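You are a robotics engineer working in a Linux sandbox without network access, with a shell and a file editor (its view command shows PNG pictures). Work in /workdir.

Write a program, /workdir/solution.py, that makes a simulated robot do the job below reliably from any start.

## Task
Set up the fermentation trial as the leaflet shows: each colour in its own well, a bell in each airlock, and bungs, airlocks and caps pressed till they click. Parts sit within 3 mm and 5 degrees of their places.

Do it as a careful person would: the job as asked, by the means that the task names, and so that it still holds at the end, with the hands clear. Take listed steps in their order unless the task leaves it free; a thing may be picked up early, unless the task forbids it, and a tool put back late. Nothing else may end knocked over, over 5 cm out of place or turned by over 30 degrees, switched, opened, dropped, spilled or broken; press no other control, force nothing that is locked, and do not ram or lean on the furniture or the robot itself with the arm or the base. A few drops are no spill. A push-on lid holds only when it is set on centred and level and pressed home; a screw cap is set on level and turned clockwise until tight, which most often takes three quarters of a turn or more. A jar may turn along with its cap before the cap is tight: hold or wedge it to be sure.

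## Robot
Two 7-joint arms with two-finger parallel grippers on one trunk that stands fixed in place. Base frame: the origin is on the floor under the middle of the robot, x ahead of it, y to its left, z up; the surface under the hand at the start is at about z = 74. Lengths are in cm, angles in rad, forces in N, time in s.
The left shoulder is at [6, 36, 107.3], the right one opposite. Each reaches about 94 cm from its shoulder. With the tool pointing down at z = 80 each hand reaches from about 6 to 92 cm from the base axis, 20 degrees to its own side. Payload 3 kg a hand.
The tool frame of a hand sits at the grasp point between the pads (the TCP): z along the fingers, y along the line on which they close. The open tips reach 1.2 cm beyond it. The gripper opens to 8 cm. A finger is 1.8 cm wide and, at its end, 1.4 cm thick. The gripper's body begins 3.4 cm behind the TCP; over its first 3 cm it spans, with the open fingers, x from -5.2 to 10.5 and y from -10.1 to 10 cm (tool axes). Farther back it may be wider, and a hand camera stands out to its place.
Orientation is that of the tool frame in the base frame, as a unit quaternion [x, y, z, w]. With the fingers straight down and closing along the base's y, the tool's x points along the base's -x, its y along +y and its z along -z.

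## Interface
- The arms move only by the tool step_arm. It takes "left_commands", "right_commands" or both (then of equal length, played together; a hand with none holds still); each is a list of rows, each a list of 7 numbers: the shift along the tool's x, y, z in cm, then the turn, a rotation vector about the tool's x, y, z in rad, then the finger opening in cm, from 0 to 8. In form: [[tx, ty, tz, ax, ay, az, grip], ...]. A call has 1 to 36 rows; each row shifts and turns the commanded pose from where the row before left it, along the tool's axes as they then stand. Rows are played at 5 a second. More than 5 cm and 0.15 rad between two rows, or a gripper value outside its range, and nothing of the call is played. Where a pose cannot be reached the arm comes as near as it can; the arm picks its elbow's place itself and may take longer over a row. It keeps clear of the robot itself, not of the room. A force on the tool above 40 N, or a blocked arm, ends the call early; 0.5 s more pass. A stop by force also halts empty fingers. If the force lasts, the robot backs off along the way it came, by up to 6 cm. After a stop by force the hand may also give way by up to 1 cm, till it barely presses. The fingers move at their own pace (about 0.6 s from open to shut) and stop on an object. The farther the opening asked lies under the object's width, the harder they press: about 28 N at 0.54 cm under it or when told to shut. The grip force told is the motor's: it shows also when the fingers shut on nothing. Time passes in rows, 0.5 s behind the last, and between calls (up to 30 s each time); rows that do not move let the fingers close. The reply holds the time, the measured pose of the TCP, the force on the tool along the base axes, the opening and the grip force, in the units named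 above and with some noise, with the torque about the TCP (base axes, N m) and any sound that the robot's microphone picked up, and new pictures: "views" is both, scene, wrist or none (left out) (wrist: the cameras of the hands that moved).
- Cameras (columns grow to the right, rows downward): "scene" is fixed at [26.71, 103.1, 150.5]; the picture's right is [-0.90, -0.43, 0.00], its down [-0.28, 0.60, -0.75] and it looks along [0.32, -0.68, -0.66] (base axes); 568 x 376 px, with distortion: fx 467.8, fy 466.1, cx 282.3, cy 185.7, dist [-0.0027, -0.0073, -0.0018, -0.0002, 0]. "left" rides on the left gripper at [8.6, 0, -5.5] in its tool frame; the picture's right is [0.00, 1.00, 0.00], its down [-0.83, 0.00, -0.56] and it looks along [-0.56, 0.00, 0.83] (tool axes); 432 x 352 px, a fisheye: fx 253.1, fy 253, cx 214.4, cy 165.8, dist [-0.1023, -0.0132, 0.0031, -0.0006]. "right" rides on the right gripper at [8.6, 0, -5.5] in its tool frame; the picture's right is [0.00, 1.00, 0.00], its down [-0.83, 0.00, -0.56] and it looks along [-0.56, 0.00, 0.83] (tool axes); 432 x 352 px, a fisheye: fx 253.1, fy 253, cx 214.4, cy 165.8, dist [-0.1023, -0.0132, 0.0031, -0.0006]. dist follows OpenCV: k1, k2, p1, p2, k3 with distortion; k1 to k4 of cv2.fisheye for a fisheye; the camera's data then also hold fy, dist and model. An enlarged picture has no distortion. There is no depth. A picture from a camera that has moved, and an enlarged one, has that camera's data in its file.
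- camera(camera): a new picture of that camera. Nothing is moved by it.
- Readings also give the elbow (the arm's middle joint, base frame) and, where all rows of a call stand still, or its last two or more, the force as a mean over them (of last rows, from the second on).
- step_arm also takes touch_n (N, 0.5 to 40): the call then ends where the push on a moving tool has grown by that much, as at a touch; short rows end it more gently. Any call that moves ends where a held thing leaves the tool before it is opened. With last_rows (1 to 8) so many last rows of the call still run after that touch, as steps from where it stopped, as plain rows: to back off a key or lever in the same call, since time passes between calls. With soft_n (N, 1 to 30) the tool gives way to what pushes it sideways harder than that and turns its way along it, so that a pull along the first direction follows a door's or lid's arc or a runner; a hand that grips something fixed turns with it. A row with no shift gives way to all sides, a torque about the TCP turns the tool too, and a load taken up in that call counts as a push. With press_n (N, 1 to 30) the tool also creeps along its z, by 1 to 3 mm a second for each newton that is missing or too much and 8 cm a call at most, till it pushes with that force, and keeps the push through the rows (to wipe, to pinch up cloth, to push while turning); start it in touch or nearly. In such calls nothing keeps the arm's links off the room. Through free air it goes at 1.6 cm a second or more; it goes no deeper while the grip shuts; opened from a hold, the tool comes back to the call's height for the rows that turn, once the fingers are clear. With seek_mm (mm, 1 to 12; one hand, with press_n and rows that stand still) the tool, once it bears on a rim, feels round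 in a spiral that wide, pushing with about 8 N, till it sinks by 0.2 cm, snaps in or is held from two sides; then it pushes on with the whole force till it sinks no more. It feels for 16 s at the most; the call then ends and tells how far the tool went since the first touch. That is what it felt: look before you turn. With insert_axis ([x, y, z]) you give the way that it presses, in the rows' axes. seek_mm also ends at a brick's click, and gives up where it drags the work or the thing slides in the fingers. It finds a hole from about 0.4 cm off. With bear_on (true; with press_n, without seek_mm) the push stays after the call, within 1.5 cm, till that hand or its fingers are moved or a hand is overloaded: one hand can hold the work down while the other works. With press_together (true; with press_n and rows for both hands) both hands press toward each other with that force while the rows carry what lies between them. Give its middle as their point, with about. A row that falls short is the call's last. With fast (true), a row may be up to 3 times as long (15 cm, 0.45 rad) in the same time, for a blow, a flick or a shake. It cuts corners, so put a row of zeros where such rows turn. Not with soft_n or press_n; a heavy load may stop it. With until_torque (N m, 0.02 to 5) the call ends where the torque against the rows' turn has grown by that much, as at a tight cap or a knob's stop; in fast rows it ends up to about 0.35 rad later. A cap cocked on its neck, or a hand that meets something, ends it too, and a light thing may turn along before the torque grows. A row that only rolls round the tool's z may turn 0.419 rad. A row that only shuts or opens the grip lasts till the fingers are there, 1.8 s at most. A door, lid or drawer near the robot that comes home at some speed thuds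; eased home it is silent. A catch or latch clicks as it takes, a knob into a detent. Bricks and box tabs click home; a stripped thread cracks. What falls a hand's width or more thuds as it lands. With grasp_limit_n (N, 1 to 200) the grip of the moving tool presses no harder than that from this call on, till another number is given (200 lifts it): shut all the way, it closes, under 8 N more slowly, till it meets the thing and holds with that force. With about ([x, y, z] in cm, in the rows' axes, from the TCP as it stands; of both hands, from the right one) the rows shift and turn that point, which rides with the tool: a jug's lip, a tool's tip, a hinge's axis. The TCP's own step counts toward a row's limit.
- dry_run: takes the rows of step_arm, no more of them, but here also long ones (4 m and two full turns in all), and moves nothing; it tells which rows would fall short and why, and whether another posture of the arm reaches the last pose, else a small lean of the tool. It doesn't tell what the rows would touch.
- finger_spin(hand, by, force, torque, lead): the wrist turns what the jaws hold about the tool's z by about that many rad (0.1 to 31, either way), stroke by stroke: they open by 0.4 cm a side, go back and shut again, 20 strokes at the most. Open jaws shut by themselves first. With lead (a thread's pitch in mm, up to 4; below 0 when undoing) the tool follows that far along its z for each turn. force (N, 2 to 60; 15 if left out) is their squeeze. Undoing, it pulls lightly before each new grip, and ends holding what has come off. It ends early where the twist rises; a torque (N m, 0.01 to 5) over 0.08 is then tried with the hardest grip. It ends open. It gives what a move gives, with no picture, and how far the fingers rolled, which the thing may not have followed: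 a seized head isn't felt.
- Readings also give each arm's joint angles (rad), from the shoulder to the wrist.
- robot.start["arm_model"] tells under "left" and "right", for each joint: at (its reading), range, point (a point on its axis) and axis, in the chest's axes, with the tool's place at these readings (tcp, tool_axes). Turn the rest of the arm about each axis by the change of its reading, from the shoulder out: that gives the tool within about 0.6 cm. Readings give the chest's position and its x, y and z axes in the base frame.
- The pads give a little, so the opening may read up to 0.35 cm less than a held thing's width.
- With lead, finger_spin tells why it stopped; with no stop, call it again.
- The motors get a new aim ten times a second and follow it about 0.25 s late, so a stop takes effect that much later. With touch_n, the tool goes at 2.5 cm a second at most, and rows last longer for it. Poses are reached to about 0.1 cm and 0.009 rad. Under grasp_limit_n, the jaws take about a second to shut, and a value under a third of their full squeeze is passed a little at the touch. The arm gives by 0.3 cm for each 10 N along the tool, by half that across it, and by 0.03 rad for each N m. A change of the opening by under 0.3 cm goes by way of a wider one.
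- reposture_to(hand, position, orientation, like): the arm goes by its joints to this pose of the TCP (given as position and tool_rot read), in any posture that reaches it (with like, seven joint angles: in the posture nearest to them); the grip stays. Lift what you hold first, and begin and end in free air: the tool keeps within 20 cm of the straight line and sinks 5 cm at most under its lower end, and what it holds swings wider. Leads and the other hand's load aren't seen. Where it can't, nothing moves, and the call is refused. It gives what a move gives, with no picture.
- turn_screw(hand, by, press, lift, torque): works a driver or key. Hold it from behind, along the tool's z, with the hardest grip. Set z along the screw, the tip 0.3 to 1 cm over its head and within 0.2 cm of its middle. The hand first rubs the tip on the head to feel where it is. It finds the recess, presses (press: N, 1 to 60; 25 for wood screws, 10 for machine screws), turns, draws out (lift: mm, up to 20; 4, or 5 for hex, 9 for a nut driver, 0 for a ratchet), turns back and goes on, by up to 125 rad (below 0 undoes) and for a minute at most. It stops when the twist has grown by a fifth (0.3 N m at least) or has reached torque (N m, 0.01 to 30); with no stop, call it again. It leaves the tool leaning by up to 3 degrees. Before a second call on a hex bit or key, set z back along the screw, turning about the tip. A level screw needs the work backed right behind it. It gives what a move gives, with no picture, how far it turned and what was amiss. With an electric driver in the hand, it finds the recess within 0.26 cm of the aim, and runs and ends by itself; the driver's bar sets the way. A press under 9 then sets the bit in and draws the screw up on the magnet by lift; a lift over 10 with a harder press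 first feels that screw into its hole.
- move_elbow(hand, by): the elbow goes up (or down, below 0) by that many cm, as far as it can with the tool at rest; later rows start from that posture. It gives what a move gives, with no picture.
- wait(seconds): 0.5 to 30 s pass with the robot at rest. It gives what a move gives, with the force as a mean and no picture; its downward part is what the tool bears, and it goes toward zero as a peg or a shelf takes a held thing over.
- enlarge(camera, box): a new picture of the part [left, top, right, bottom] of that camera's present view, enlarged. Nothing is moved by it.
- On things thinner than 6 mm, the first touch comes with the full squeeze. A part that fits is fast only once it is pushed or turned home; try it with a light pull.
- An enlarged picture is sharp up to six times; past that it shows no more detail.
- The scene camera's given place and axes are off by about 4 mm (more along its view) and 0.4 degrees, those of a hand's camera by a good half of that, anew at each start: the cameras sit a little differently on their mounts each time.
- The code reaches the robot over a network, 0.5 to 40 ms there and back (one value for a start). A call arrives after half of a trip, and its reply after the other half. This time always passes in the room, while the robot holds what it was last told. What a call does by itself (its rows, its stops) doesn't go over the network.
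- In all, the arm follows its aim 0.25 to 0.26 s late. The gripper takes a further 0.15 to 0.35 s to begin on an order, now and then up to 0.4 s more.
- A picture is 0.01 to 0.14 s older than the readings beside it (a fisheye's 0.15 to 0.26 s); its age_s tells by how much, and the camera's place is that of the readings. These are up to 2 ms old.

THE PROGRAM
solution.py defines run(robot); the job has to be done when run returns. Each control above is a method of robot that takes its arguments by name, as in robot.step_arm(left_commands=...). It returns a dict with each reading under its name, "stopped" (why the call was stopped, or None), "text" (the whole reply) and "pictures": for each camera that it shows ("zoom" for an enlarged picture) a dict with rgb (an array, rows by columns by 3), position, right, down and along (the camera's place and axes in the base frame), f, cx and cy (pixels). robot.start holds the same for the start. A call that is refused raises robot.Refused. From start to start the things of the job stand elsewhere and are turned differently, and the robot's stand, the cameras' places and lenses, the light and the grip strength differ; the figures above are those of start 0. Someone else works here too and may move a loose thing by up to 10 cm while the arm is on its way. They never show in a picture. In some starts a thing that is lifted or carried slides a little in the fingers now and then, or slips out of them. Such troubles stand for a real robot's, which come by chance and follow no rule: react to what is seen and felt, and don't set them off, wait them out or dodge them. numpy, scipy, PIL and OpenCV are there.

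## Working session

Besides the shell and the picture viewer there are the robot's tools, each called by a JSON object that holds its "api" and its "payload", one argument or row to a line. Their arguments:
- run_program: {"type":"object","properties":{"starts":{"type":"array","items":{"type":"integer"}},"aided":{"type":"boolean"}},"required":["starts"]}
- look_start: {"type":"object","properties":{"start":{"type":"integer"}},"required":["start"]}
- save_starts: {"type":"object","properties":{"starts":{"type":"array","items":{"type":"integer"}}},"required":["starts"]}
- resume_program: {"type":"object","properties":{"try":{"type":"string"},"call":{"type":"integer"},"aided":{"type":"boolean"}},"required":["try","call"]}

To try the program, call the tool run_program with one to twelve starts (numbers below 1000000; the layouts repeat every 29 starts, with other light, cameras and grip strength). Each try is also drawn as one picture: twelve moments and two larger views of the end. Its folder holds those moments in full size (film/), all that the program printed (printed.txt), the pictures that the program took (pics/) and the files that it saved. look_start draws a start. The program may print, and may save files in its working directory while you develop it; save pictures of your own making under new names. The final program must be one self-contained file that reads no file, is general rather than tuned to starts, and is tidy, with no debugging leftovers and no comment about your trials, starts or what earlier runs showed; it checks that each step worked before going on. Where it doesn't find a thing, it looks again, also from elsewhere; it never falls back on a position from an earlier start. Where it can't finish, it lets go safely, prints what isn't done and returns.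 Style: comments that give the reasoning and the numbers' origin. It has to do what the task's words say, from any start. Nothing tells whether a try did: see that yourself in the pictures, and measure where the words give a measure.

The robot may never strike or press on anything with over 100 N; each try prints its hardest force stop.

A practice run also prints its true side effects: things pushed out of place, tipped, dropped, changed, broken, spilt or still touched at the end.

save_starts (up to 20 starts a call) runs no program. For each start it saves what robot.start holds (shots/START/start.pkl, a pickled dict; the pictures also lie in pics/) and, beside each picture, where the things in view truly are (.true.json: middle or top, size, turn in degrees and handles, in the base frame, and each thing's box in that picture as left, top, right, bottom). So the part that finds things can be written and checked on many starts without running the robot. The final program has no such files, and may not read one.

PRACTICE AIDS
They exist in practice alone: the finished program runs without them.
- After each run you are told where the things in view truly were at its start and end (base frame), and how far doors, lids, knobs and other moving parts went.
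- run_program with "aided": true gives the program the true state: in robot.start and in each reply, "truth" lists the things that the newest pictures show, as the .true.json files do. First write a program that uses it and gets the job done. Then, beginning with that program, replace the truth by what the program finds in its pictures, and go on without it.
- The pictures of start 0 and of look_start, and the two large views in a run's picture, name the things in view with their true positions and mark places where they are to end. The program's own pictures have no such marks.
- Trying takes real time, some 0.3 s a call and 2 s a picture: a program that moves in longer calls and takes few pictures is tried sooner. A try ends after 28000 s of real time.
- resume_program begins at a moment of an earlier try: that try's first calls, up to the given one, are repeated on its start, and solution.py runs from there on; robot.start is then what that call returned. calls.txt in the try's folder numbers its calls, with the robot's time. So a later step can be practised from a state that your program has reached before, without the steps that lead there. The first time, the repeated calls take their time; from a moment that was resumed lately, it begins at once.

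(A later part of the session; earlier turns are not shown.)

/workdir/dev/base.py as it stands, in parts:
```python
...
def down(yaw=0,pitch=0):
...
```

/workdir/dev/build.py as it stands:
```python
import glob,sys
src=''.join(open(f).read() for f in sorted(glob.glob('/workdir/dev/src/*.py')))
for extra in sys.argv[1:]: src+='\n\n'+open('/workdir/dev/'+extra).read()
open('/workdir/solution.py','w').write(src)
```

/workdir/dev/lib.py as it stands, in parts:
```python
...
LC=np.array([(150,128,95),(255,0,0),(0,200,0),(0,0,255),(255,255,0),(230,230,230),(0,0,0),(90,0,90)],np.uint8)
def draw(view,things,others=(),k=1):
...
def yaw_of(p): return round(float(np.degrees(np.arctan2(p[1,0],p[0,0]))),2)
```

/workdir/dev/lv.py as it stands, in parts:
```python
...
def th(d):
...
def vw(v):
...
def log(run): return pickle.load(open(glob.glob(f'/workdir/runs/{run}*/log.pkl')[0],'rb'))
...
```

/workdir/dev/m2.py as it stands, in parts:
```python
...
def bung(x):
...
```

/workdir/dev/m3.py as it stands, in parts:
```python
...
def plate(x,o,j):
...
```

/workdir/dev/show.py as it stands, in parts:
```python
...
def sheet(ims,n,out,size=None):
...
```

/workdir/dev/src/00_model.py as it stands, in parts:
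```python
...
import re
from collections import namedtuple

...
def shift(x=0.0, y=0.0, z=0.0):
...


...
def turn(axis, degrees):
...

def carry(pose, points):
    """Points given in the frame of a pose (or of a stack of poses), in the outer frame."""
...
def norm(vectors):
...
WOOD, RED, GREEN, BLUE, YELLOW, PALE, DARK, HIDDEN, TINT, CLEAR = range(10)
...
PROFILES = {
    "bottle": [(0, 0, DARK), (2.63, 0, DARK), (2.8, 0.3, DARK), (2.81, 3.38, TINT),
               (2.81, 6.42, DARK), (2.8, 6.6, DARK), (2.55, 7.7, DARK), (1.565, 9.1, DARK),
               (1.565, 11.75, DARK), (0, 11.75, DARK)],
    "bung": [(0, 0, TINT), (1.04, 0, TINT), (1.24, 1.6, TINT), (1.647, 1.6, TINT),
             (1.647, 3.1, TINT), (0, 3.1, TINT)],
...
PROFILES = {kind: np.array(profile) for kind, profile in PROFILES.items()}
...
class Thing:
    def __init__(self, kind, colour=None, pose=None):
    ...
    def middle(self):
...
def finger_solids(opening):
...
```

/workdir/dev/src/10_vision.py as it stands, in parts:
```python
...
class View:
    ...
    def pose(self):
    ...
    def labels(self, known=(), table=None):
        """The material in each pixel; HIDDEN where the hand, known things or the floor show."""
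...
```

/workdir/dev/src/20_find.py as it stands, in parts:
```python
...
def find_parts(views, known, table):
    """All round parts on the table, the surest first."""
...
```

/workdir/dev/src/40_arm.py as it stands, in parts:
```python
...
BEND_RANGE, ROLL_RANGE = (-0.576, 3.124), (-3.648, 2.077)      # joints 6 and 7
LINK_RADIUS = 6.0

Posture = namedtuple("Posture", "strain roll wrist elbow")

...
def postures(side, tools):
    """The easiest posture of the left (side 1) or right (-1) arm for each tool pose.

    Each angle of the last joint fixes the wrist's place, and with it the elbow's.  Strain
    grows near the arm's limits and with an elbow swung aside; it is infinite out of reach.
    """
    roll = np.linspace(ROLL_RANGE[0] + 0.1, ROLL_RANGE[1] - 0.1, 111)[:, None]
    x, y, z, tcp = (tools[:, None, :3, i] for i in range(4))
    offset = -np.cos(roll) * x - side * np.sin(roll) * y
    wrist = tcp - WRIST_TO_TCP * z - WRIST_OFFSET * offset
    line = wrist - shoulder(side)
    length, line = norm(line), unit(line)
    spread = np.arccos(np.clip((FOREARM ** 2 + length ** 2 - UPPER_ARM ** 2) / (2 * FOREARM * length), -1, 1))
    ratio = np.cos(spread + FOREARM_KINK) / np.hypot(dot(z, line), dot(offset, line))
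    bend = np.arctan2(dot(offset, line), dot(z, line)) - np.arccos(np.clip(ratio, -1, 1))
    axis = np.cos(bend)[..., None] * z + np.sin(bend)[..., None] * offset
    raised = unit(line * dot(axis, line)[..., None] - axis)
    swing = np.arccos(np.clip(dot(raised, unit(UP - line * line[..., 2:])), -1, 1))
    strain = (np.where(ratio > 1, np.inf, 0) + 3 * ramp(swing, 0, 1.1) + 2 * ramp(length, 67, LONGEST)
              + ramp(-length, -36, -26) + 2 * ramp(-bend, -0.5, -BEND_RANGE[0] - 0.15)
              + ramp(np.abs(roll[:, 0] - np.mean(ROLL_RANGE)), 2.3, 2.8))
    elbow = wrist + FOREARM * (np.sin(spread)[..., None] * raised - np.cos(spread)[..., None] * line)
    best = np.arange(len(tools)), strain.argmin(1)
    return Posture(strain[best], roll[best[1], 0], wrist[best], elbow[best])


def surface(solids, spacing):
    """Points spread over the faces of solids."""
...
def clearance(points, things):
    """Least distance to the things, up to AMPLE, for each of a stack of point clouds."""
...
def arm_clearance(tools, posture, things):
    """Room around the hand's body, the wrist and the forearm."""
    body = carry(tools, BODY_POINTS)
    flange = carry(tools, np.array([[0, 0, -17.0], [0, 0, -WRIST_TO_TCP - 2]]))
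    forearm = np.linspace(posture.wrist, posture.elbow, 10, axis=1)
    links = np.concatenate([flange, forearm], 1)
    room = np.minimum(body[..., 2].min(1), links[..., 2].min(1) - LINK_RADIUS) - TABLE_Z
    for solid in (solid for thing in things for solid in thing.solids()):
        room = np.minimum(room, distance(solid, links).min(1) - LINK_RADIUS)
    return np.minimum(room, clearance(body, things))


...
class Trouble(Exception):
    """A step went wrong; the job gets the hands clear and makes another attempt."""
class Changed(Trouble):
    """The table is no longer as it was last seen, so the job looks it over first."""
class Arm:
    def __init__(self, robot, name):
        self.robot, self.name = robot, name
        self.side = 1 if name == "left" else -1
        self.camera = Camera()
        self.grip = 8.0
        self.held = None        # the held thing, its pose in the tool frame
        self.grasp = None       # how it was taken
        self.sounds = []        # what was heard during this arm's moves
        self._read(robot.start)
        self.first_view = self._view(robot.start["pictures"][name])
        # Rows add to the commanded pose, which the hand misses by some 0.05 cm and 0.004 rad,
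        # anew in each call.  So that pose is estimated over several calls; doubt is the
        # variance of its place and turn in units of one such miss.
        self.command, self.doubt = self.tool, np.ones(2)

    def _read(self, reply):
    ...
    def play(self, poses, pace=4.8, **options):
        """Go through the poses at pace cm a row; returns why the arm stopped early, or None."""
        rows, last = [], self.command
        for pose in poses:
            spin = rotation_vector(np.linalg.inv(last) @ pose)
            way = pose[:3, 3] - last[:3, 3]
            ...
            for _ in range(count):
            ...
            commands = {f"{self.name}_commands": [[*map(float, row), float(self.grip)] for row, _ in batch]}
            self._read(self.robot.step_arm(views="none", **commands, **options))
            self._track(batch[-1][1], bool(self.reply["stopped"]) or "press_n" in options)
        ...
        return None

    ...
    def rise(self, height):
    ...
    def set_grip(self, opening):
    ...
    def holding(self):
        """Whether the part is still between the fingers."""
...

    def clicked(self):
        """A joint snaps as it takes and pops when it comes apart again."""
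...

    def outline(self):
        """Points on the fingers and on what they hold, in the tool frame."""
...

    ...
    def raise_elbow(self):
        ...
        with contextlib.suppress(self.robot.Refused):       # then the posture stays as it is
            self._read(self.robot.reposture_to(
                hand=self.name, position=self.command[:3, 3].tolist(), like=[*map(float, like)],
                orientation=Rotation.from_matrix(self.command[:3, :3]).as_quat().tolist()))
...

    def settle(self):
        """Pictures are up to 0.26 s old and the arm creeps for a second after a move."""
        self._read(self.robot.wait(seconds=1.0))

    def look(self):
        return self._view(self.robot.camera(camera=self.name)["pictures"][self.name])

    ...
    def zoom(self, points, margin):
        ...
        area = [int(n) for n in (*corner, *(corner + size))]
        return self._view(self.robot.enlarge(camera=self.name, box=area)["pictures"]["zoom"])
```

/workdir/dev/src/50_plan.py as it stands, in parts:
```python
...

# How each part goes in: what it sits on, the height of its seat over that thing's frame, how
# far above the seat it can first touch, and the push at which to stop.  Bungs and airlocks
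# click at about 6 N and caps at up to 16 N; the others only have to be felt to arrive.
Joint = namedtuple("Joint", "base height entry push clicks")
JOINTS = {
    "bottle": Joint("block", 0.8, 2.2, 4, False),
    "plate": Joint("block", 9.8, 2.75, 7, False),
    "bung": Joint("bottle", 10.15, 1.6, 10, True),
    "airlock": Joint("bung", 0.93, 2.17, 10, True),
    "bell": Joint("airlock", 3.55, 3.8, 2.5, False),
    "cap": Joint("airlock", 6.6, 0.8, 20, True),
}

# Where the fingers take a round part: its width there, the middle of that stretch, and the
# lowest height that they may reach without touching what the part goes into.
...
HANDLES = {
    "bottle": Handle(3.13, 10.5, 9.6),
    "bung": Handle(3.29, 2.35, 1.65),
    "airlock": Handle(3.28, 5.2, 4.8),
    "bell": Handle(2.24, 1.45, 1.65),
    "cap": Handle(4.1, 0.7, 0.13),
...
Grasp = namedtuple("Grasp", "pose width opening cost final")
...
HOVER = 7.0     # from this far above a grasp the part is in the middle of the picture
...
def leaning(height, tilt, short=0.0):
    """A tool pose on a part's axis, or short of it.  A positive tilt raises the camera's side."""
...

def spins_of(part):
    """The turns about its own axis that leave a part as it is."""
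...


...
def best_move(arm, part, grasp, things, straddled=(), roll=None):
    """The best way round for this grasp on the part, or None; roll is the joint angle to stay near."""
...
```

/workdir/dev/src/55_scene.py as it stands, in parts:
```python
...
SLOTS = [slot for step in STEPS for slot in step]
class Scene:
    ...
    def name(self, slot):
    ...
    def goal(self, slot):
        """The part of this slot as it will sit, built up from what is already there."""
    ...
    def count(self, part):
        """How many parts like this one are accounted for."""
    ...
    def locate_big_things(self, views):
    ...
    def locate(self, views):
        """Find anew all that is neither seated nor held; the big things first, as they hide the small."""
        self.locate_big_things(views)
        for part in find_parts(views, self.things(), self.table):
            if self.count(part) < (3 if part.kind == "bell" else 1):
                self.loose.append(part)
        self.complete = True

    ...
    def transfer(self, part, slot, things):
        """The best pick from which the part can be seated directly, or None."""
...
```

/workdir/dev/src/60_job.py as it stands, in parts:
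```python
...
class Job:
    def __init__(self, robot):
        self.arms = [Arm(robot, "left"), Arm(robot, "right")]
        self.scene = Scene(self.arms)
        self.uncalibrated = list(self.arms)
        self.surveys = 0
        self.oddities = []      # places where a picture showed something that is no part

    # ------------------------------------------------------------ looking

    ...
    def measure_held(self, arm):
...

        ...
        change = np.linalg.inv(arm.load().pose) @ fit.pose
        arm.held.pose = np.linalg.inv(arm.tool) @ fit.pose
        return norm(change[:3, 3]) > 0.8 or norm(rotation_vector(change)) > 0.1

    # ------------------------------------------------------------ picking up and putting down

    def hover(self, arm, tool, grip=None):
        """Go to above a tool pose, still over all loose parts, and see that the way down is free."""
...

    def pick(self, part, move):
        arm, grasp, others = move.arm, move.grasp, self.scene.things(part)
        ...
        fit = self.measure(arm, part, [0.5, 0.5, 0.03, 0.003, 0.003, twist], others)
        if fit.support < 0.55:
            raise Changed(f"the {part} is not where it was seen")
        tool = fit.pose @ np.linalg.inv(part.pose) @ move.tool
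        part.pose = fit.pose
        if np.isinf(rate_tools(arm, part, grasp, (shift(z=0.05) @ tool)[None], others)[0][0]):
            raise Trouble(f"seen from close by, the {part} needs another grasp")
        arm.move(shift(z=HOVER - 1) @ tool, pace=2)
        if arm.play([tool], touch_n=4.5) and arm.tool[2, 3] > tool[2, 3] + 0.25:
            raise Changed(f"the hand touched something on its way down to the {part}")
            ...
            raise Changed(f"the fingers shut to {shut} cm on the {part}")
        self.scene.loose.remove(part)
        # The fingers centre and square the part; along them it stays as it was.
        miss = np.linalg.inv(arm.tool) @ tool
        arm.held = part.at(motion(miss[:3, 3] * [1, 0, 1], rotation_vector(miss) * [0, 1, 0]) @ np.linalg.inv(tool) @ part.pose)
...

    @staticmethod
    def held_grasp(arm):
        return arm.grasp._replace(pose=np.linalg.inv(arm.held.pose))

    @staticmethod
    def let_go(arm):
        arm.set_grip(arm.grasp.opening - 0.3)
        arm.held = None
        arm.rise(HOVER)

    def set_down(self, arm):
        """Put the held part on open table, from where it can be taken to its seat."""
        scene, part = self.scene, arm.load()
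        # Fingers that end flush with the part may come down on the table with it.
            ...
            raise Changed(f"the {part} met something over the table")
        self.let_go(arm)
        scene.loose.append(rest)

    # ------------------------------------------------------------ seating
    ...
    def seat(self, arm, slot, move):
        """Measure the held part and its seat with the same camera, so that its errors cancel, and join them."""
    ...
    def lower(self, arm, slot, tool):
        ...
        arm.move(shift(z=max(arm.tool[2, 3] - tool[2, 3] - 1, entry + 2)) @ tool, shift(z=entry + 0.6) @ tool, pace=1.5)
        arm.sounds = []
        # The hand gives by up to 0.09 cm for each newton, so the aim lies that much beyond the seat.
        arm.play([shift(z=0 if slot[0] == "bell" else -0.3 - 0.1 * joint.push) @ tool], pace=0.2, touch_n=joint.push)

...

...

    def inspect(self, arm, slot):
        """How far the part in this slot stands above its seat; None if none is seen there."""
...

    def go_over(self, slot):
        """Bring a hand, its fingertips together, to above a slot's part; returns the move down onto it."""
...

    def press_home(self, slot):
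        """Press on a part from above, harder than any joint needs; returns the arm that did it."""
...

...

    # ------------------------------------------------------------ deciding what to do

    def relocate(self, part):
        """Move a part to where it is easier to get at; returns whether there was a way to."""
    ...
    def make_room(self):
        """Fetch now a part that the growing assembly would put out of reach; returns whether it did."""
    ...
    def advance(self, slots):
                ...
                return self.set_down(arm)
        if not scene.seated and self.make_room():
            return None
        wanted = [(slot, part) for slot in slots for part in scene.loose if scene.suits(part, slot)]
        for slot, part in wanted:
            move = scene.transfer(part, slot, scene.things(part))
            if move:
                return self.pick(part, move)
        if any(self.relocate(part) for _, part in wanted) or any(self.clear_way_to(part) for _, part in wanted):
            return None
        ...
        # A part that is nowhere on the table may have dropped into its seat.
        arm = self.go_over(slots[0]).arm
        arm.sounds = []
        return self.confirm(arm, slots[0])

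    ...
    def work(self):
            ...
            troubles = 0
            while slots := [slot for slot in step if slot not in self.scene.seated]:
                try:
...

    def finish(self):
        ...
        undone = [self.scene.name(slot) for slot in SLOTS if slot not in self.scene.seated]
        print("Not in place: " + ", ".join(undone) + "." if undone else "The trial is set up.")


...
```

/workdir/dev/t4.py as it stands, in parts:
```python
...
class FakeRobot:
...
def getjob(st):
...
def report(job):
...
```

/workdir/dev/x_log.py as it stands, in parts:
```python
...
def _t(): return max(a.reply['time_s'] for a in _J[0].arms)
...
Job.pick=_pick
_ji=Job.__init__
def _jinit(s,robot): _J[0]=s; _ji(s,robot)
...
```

View /workdir/pics/s.png

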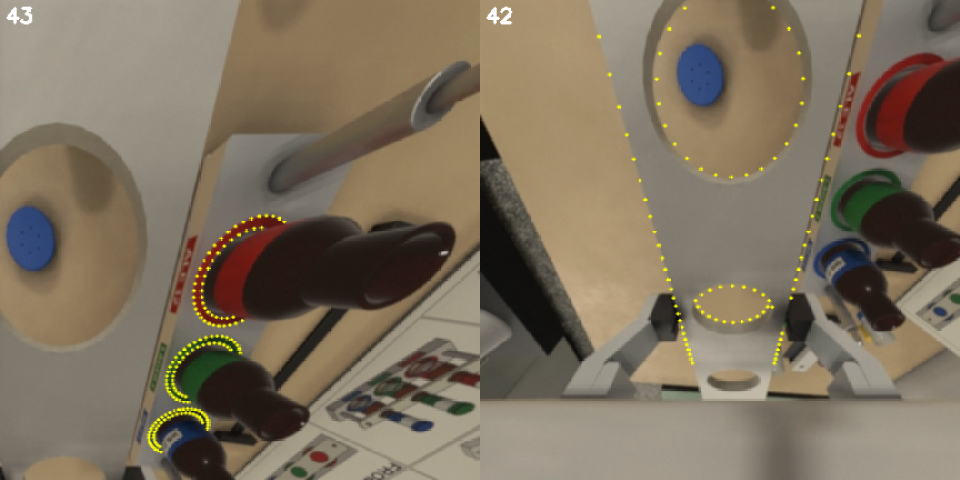

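```bash
cd /workdir/dev; cat > lo.py <<'E'
# show a 'look' entry with its labels and unexplained patches
from lv import *
L=log(sys.argv[1]); ims=[]
for a in sys.argv[2:]:
    e=L[int(a)]; v=vw(e['views'][0]); T=[th(o) for o in e['things']]
    lab=v.labels(T); im=draw(v,[t for t in T if t.kind in PROFILES or t.kind in('block','plate','rack')])
    ims+= [im,LC[lab]]
sheet(ims,2 if len(ims)<=2 else 4,'/workdir/pics/s.png',560 if len(ims)<=2 else 400)
E
python - <<'E'
import sys; sys.path.insert(0,'/workdir/dev')
from lv import *
L=log('020_start9'); print([(i,e['type'],e.get('t')) for i,e in enumerate(L)][67:74])
E
python lo.py 020_start9 69
```

```text
[(67, 'fit', 650.0), (68, 'fit', 659.0), (69, 'look', 675.1), (70, 'fit', 733.2), (71, 'fit', 733.2), (72, 'fit', 733.2), (73, 'locate', None)]
```

View /workdir/pics/s.png

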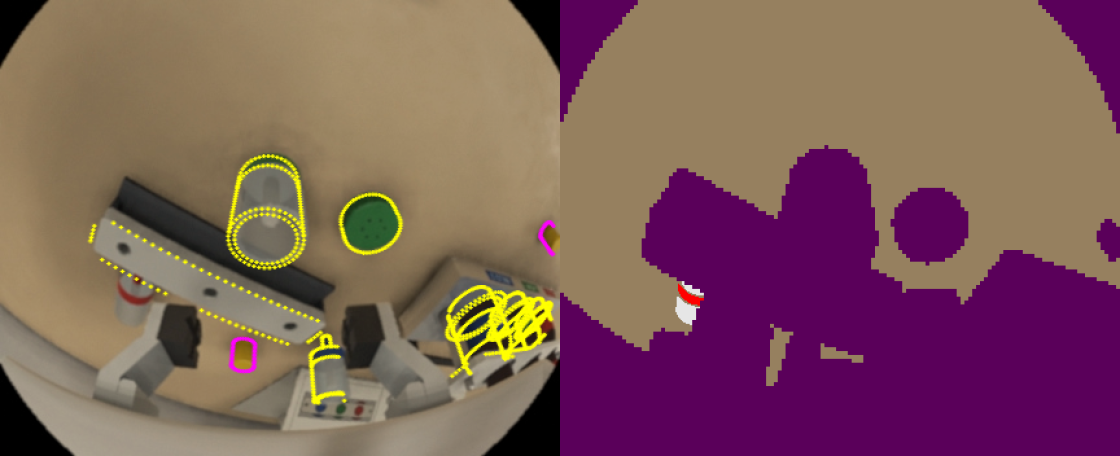

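```bash
cd /workdir/dev; cat > ed.py <<'E'
def sub(f,a,b):
    f='/workdir/dev/'+f; s=open(f).read(); assert s.count(a)==1,(f,s.count(a),a); open(f,'w').write(s.replace(a,b))
def between(f,a,b,new):
    f='/workdir/dev/'+f; s=open(f).read(); assert s.count(a)==1,(f,a); i=s.index(a); j=s.index(b,i) if b else len(s); open(f,'w').write(s[:i]+new+s[j:])
E
python - <<'E'
from ed import *
A='src/40_arm.py'; P='src/50_plan.py'; S='src/55_scene.py'; J='src/60_job.py'
sub(A,'LINK_RADIUS = 6.0\n','LINK_RADIUS = 6.0\nFORK = 7.0                            # the forearm reaches the wrist this far to its inner side\n')
sub(A,'"strain roll wrist elbow")','"strain roll wrist elbow inward")')
sub(A,'wrist[best], elbow[best])','wrist[best], elbow[best], side * np.cross(z, offset)[best])')
sub(A,'''    links = np.concatenate([flange, forearm], 1)''','''    links = np.concatenate([flange, forearm, forearm[:, :6] + FORK * posture.inward[:, None]], 1)''')
sub(A,'''    def __init__(self, robot, name):
        self.robot, self.name = robot, name''','''    def __init__(self, robot, name, sounds):
        self.robot, self.name, self.sounds = robot, name, sounds''')
sub(A,'''        self.sounds = []        # what was heard during this arm's moves
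''','')
sub(A,'''        self.sounds += re.findall(r"\\w+", reply.get("heard") or "")

''','''
    def _call(self, control, **arguments):
        reply = getattr(self.robot, control)(**arguments)
        self.sounds.update(re.findall(r"\\w+", reply.get("heard") or ""))
        return reply

''')
sub(A,'self._read(self.robot.step_arm(views="none", **commands, **options))','self._read(self._call("step_arm", views="none", **commands, **options))')
sub(A,'''            self._read(self.robot.reposture_to(
                hand=self.name,''','''            self._read(self._call(
                "reposture_to", hand=self.name,''')
sub(A,'self._read(self.robot.wait(seconds=1.0))','self._read(self._call("wait", seconds=1.0))')
sub(A,'self.robot.camera(camera=self.name)','self._call("camera", camera=self.name)')
sub(A,'self.robot.enlarge(camera=self.name, box=area)','self._call("enlarge", camera=self.name, box=area)')
between(A,'    def clicked(self):','    def outline','''    def push(self, forces):
        """Push down with each force in turn until something clicks; returns whether it did.

        A push pins the bottle to its well, and the hand's slightest sway then levers at the
        bung.  So the forces grow in small steps, at a pace that overshoots them by only 3 N.
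        """
        snaps = self.sounds["snap"]
        for force in forces:
            # The hand gives by up to 0.09 cm for each newton.
            self.play([shift(z=-1.2 - 0.1 * force) @ self.command], pace=0.1, touch_n=force)
            if self.sounds["snap"] > snaps or (self.held and not self.holding()):
                break
        return self.sounds["snap"] > snaps

''')
sub('src/00_model.py','from collections import namedtuple','from collections import Counter, namedtuple')
between(P,'# How each part goes in','# Where the fingers take','''# How each part goes in: what it sits on, the height of its seat over that thing's frame, how
# far above the seat it can first touch, the push at which it is felt to have arrived, and the
# further pushes until it clicks.  Bungs and airlocks click at about 6 N, caps at 11 to 16 N.
Joint = namedtuple("Joint", "base height entry touch pushes")
JOINTS = {
    "bottle": Joint("block", 0.8, 2.2, 4, ()),
    "plate": Joint("block", 9.8, 2.75, 7, ()),
    "bung": Joint("bottle", 10.15, 1.6, 5, (7, 11, 16)),
    "airlock": Joint("bung", 0.93, 2.17, 4, (6, 9, 13)),
    "bell": Joint("airlock", 3.55, 3.8, 2.5, ()),
    "cap": Joint("airlock", 6.6, 0.8, 6, (11, 14, 17, 21)),
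}

''')
sub(P,'def spins_of(part):','''def side_grasps(part):
    """Grasps for a seated bung or airlock from beside what it carries; they pass a cap on the way down."""
    height = {"bung": 2.35, "airlock": 4.3}[part.kind]
    return [Grasp(leaning(height, tilt, 0.45), HANDLES[part.kind].width, 5.8, 0, True) for tilt in (80, 90)]


def spins_of(part):''')
sub(S,'''        self.locate_big_things(views)
        for part in find_parts(views, self.things(), self.table):
            if self.count(part) < (3 if part.kind == "bell" else 1):
                self.loose.append(part)
''','''        before = self.loose
        self.locate_big_things(views)
        # A part that does not show this time is taken to be where it was.
        for part in find_parts(views, self.things(), self.table) + before:
            if self.count(part) < (3 if part.kind == "bell" else 1) and all(
                    norm(part.middle() - other.middle()) > 2 for other in self.loose):
                self.loose.append(part)
''')
sub(J,'''        self.arms = [Arm(robot, "left"), Arm(robot, "right")]
''','''        self.sounds = Counter()     # all that the microphone has picked up
        self.arms = [Arm(robot, name, self.sounds) for name in ("left", "right")]
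''')
sub(J,'''        self.oddities = []      # places where a picture showed something that is no part
''','''        self.oddities = []          # places where a picture showed something that is no part
        self.unheard = 0            # clicks that are missing although every joint was pressed again
''')
sub(J,'''        arm.held.pose = np.linalg.inv(arm.tool) @ fit.pose
''','''        arm.held.pose = np.linalg.inv(arm.tool) @ fit.pose
        if arm.held.kind == "plate" and arm.grasp.final:
            # The block is too far off to share the camera's error at the fingers, and these centre the plate.
            arm.held.pose[1, 3] = 0
''')
sub(J,'''        if fit.support < 0.55:
            raise Changed(f"the {part} is not where it was seen")
''','''        if fit.support < 0.55:
            self.scene.loose.remove(part)
            raise Changed(f"the {part} is not where it was seen")
''')
between(J,'''        arm.move(shift(z=HOVER - 1) @ tool, pace=2)
        if arm.play([tool], touch_n=4.5)''','        # The fingers centre and square','''        self.scene.loose.remove(part)
        self.grip(arm, part, grasp, tool)
''')
sub(J,'''    def pick(self, part, move):''','''    @staticmethod
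    def grip(arm, part, grasp, tool):
        """Go down from over the tool pose and shut the fingers on the part."""
        arm.move(shift(z=HOVER - 1) @ tool, pace=2)
        if arm.play([tool], touch_n=4.5) and arm.tool[2, 3] > tool[2, 3] + 0.25:
            raise Changed(f"the hand touched something on its way down to the {part}")
        arm.set_grip(0.0)
        if not -0.5 < arm.opening - grasp.width < 0.4:
            shut = arm.opening
            arm.set_grip(grasp.opening)
            raise Changed(f"the fingers shut to {shut} cm on the {part}")

    def pick(self, part, move):''')
sub(J,'''        self.let_go(arm)
        self.confirm(arm, slot)
''','''        self.let_go(arm)
        self.confirm(arm, slot)
''')
between(J,'''        arm.sounds = []
        # The hand gives''','    def inspect','''        snaps = self.sounds["snap"]
        beyond = 0 if slot[0] == "bell" else 0.3 + 0.1 * joint.touch
        arm.play([shift(z=-beyond) @ tool], pace=0.2, touch_n=joint.touch)

        def caught():
            """A clicking part meets resistance on its way; the others slide right in."""
            gap = arm.tool[2, 3] - tool[2, 3]
            return self.sounds["snap"] == snaps and gap > (entry - 0.25 if joint.pushes else 0.3)

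        if caught() and arm.holding():       # feel for the opening
            arm.play([arm.command] * 3, press_n=8, seek_mm=4, insert_axis=[*map(float, -arm.tool[2, :3])])
        if caught() or not arm.holding():
            raise Trouble(f"{self.scene.name(slot)} did not go in")
        if self.sounds["snap"] == snaps:
            arm.push(joint.pushes)

''')
between(J,'    def press_home','    # ------------------------------------------------------------ deciding','''    def press_from_above(self, slot):
        """Press on the uppermost part of a stack with the fingertips; returns the arm that did it."""
        move = self.go_over(slot)
        arm = move.arm
        arm.set_grip(move.grasp.opening)
        arm.move(shift(z=2.5) @ move.tool, pace=1.5)
        arm.play([shift(z=-0.6) @ move.tool], pace=0.15, touch_n=2)
        arm.push(JOINTS[slot[0]].pushes)
        arm.rise(HOVER)
        arm.set_grip(6.0)
        return arm

    def press_from_beside(self, slot):
        """A joint takes only when its own part is pressed, so one that carries others is gripped."""
        part, things = self.scene.seated[slot], self.scene.things()
        stack = [other for (kind, well), other in self.scene.seated.items() if well == slot[1] and kind != "plate"]
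        moves = [best_move(arm, part, grasp, things, stack) for arm in self.arms for grasp in side_grasps(part)]
        if not any(moves):
            return
        _, arm, grasp, tool, _ = min(filter(None, moves), key=lambda move: move.cost)
        self.hover(arm, shift(z=3) @ tool, grasp.opening)
        self.grip(arm, part, grasp, tool)
        arm.push(JOINTS[slot[0]].pushes[:2])
        arm.set_grip(grasp.opening)
        arm.rise(HOVER + 3)

    def confirm(self, arm, slot):
        """Count the slot as filled only if the part is seen in its seat."""
        height = self.inspect(arm, slot)
        if height is not None and JOINTS[slot[0]].pushes and height > 0.25:
            height = self.inspect(self.press_from_above(slot), slot)
        if height is None or height > 0.3:
            raise Changed(f"{self.scene.name(slot)} is not seen in its seat")
        self.scene.seated[slot] = self.scene.goal(slot)

    def clicks_missing(self):
        """A joint snaps as it takes and pops when it comes apart again."""
        joints = sum(bool(JOINTS[kind].pushes) for kind, _ in self.scene.seated)
        return joints - self.sounds["snap"] + self.sounds["pop"] - self.unheard > 0

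    def fasten(self):
        """Press the joints again, the likeliest first, until each click is accounted for."""
        seated = self.scene.seated
        slots = [slot for slot in reversed(seated) if JOINTS[slot[0]].pushes]
        if self.sounds["snap"] >= len(slots):       # then one has popped, and the bungs bear most leverage
            last = next(reversed(seated))[1]
            slots.sort(key=lambda slot: (slot[0] != "bung", slot[1] != last))
        for kind, well in slots:
            snaps = self.sounds["snap"]
            buried = kind != "cap" and ({"bung": "airlock", "airlock": "cap"}[kind], well) in seated
            (self.press_from_beside if buried else self.press_from_above)((kind, well))
            if self.sounds["snap"] > snaps:
                return
        self.unheard += 1

''')
sub(J,'''        if not scene.seated and self.make_room():
            return None
''','''        if self.clicks_missing():
            return self.fasten()
        if not scene.seated and self.make_room():
            return None
''')
between(J,'''        for slot, part in wanted:
            move = scene.transfer''','        if any(self.relocate(part) for _, part in wanted)','''        plans = [(scene.transfer(part, slot, scene.things(part)), slot, part) for slot, part in wanted]
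        plans = [(move.cost + 2 * slots.index(slot), part, move) for move, slot, part in plans if move]
        if plans:       # a part that is awkward to get at waits until its neighbours are gone
            return self.pick(*min(plans, key=lambda plan: plan[0])[1:])
''')
sub(J,'''        arm = self.go_over(slots[0]).arm
        arm.sounds = []
        return self.confirm(arm, slots[0])''','''        return self.confirm(self.go_over(slots[0]).arm, slots[0])''')
sub(J,'''            while slots := [slot for slot in step if slot not in self.scene.seated]:''','''            while (slots := [slot for slot in step if slot not in self.scene.seated]) or self.clicks_missing():''')
sub(J,'''        print("Not in place: " + ", ".join(undone) + "." if undone else "The trial is set up.")''','''        if undone:
            print(f"Not in place: {', '.join(undone)}.")
        if self.unheard or self.clicks_missing():
            print("Not every joint was heard to click.")
        elif not undone:
            print("The trial is set up.")''')
s=open('x_log.py').read()
s=s.replace('''_ji=Job.__init__''','''for _n in ('press_from_above','press_from_beside'):
    def _w(f,n):
        def g(s,slot): print(f'PRESS t{_t():.0f}',n,slot,dict(s.sounds)); return f(s,slot)
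        return g
    setattr(Job,_n,_w(getattr(Job,_n),_n))
_ji=Job.__init__''')
open('x_log.py','w').write(s)
E
sed -i 's/\^(PICK|/^(PRESS|PICK|/' cl.sh
cat > t7.py <<'E'
from t4 import *
for st in map(int,sys.argv[1:]):
    job=getjob(st); sc=job.scene; print('START',st,sc.block.pose[:2,3].round(),yaw_of(sc.block.pose)); report(job)
    sc.loose=[]
    for slot in SLOTS: sc.seated[slot]=sc.goal(slot)
    out=[]
    for slot in SLOTS:
        if slot[0] in('bung','airlock'):
            part=sc.seated[slot]; stack=[o for (k,w),o in sc.seated.items() if w==slot[1] and k!='plate']
            ms=[m for m in (best_move(a,part,g,sc.things(),stack) for a in job.arms for g in side_grasps(part)) if m]
            m=ms and min(ms,key=lambda m:m.cost); out.append(f'{slot[0][:2]}{slot[1]}:'+(f'{m.arm.name[0]}{m.cost:.1f}' if m else 'NONE'))
    print('   side',out)
E
time python t7.py 2 5 9 10 12 13 14 17
```

```text
START 2 [60.  6.] 80.84
   plate [89.  6. 76.] RELAY [42. -8.] later-picks 4 left cost 6.2 tilt 25 off [4.25 0.21] dir [ 0.42 -0.   -0.91] 1.1s
   blue cap [ 88. -40.  75.]  right cost 3.9 tilt 30 off [0. 0.] dir [ 0.25  0.43 -0.87] 1.4s
   side ['bu1:r2.6', 'bu0:NONE', 'bu2:r2.8', 'ai1:r3.0', 'ai0:r1.0', 'ai2:r1.1']
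START 5 [68. 21.] 87.35
   plate [78. 19. 76.] RELAY [42.  0.] later-picks 8 left cost 1.1 tilt -0 off [4.25 0.  ] dir [-0.  0. -1.] 1.7s
   side ['bu1:r2.6', 'bu0:r3.7', 'bu2:NONE', 'ai1:r2.3', 'ai0:l1.4', 'ai2:l3.1']
START 9 [71.  3.] 100.36
   plate [83.  5. 76.] RELAY [ 42. -12.] later-picks 10 left cost 2.6 tilt 15 off [4.25 0.12] dir [ 0.26  0.   -0.97] 1.4s
   side ['bu1:NONE', 'bu0:l3.7', 'bu2:NONE', 'ai1:NONE', 'ai0:l1.5', 'ai2:r1.2']
START 10 [66. 14.] 87.65
   plate [78.  9. 76.] RELAY [ 62. -44.] later-picks 32 right cost 2.7 tilt 20 off [-4.25  0.17] dir [ 0.34 -0.03 -0.94] 1.7s
   green airlock [ 94. -17.  78.]  right cost 10.4 tilt 55 off [0.85 0.  ] dir [ 0.8   0.17 -0.57] 1.5s
   blue airlock [ 95. -30.  78.]  right cost 5.0 tilt 35 off [0. 0.] dir [ 0.57 -0.   -0.82] 1.6s
   side ['bu1:r3.5', 'bu0:NONE', 'bu2:r2.5', 'ai1:r4.0', 'ai0:l1.3', 'ai2:l1.5']
START 12 [61. 13.] 90.5
   side ['bu1:r4.0', 'bu0:NONE', 'bu2:r2.6', 'ai1:r4.0', 'ai0:l1.1', 'ai2:l1.0']
START 13 [50.  2.] 171.67
   plate [79. -0. 76.] RELAY [38. 32.] later-picks 32 right cost 1.7 tilt -10 off [ 4.25 -0.08] dir [ 0.17 -0.   -0.98] 1.5s
   side ['bu1:l0.9', 'bu0:l1.9', 'bu2:l1.4', 'ai1:l0.8', 'ai0:l0.8', 'ai2:l0.6']
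START 14 [66. 11.] 82.55
   plate [78. 11. 76.] RELAY [34.  0.] later-picks 10 left cost 1.4 tilt 5 off [-4.25  0.04] dir [-0.09 -0.   -1.  ] 1.7s
   green airlock [ 94. -19.  78.]  right cost 10.2 tilt 55 off [0.85 0.  ] dir [ 0.61  0.55 -0.57] 1.3s
   side ['bu1:r3.1', 'bu0:NONE', 'bu2:r2.7', 'ai1:r3.5', 'ai0:r1.1', 'ai2:r1.6']
START 17 [78.  6.] 89.91
   plate [90. 12. 76.] RELAY [46. 44.] later-picks 4 left cost 6.4 tilt 20 off [13.1   0.17] dir [ 0.34  0.01 -0.94] 1.3s
   side ['bu1:NONE', 'bu0:NONE', 'bu2:r3.7', 'ai1:NONE', 'ai0:l1.5', 'ai2:r2.9']
real	5m29.385s
user	5m35.706s
sys	0m1.390s
```

```bash
cd /workdir/dev; cat > t8.py <<'E'
from t4 import *
job=Job(FakeRobot(2)); sc=job.scene
for a in job.arms: a.roll=0
for (x,y,yaw) in [(60,6,81),(68,21,87),(71,3,100),(66,14,88),(78,6,90)]:
    sc.block=Thing('block',pose=shift(x,y,74)@turn('z',yaw)); sc.block.rings=(RED,GREEN,BLUE); sc.seated={}
    for slot in SLOTS: sc.seated[slot]=sc.goal(slot)
    print('block',x,y,yaw)
    for w in range(3):
        part=sc.seated['bung',w]; out=[]
        for tilt in (60,70,80,90):
            g=Grasp(leaning(2.5,tilt,0.85),3.29,5.8,0,True); tools=part.pose@spins_of(part)@g.pose
            best=(-9,)
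            for a in job.arms:
                p=postures(a.side,tools); ok=np.isfinite(p.strain)
                room=np.where(ok,arm_clearance(tools,p,sc.things()),-9); fr=clearance(carry(tools,surface(finger_solids(5.8),.9)),[t for (k,ww),t in sc.seated.items() if ww!=w or k=='plate']+[sc.block])
                i=np.minimum(room,fr+.35).argmax()
                if min(room[i],fr[i]+.35)>best[0]: best=(min(room[i],fr[i]+.35),a.name[0],room[i],fr[i],p.strain[i],np.degrees(np.arctan2(tools[i,1,2],tools[i,0,2])))
            out.append(f'{tilt}: '+(' '.join(f'{v:.1f}' if not isinstance(v,str) else v for v in best[1:])))
        print('  ',w,' | '.join(out))
E
time python t8.py
```

```text
block 60 6 81
   0 60: l 0.5 1.5 0.0 39.0 | 70: l 1.0 1.0 2.3 9.0 | 80: r 0.9 0.8 1.7 -15.0 | 90: r 0.4 1.0 2.9 -15.0
   1 60: r 0.5 1.5 0.8 -9.0 | 70: r 1.0 1.6 1.4 -9.0 | 80: r 2.0 1.7 1.7 -9.0 | 90: r 1.5 1.8 1.8 -9.0
   2 60: l 0.5 1.5 0.0 -141.0 | 70: r 1.0 0.8 0.3 -15.0 | 80: r 1.4 0.9 0.7 -15.0 | 90: r 1.5 1.0 2.1 -9.0
block 68 21 87
   0 60: l 0.5 1.1 1.9 21.0 | 70: r 1.0 0.7 1.0 -3.0 | 80: r 2.0 0.8 2.6 -3.0 | 90: r 1.5 1.0 2.9 -3.0
   1 60: r 0.5 1.5 0.1 -3.0 | 70: r 1.0 1.6 0.4 -3.0 | 80: r 2.0 1.7 1.2 -3.0 | 90: r 1.5 1.8 1.2 -3.0
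   2 60: l 0.5 1.3 4.8 -39.0 | 70: l 0.6 1.3 4.1 -45.0 | 80: r 0.9 0.8 4.0 3.0 | 90: l 0.0 1.8 0.1 -93.0
block 71 3 100
   0 60: l 0.5 1.1 0.0 34.0 | 70: l 1.0 0.7 0.8 10.0 | 80: l 1.4 0.9 1.2 16.0 | 90: l 1.5 1.0 2.3 10.0
   1 60: l 0.5 1.5 1.7 10.0 | 70: l 0.5 1.3 3.8 4.0 | 80: l 0.9 1.4 1.9 16.0 | 90: l 0.4 1.4 2.7 16.0
   2 60: r 0.5 1.3 0.1 -26.0 | 70: r 1.0 0.8 2.9 4.0 | 80: r 0.7 0.8 2.8 -2.0 | 90: l 0.0 1.8 0.5 -80.0
block 66 14 88
   0 60: r 0.5 1.5 0.5 130.0 | 70: l 1.0 0.9 4.0 10.0 | 80: r 0.9 0.8 2.2 -8.0 | 90: r 0.4 1.0 2.9 -8.0
   1 60: r 0.5 1.5 0.5 -2.0 | 70: r 1.0 1.6 1.0 -2.0 | 80: r 2.0 1.7 2.4 -2.0 | 90: r 1.5 1.8 2.6 -2.0
   2 60: l 0.5 1.5 3.1 -50.0 | 70: r 1.0 0.9 0.5 -14.0 | 80: r 1.4 0.9 1.1 -8.0 | 90: r 1.5 1.0 0.9 -2.0
block 78 6 90
   0 60: l 0.5 1.2 0.0 30.0 | 70: l 1.0 0.8 2.3 6.0 | 80: l 0.7 0.8 1.8 12.0 | 90: l 0.1 0.6 2.2 12.0
   1 60: l 0.5 1.5 2.4 -0.0 | 70: l 1.0 1.6 4.6 -0.0 | 80: r 0.9 1.4 1.7 -6.0 | 90: r 0.4 1.4 2.7 -6.0
   2 60: l 0.5 1.5 0.0 -96.0 | 70: r 1.0 0.8 0.6 -6.0 | 80: r 1.4 0.9 2.1 -6.0 | 90: r 0.8 0.8 3.2 -6.0
real	0m9.554s
user	0m9.514s
sys	0m0.114s
```

```bash
cd /workdir/dev; python - <<'E'
from ed import *
sub('src/50_plan.py','''{"bung": 2.35, "airlock": 4.3}[part.kind]
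    return [Grasp(leaning(height, tilt, 0.45), HANDLES[part.kind].width, 5.8, 0, True) for tilt in (80, 90)]''','''{"bung": 2.5, "airlock": 4.3}[part.kind]
    return [Grasp(leaning(height, tilt, 0.85), HANDLES[part.kind].width, 5.8, 0, True) for tilt in (70, 75, 80, 90)]''')
E
python build.py x_log.py; python -c "import ast;ast.parse(open('/workdir/solution.py').read())"; python -m pyflakes ../solution.py 2>&1 | head
```

```text
python3.13: No module named pyflakes
```

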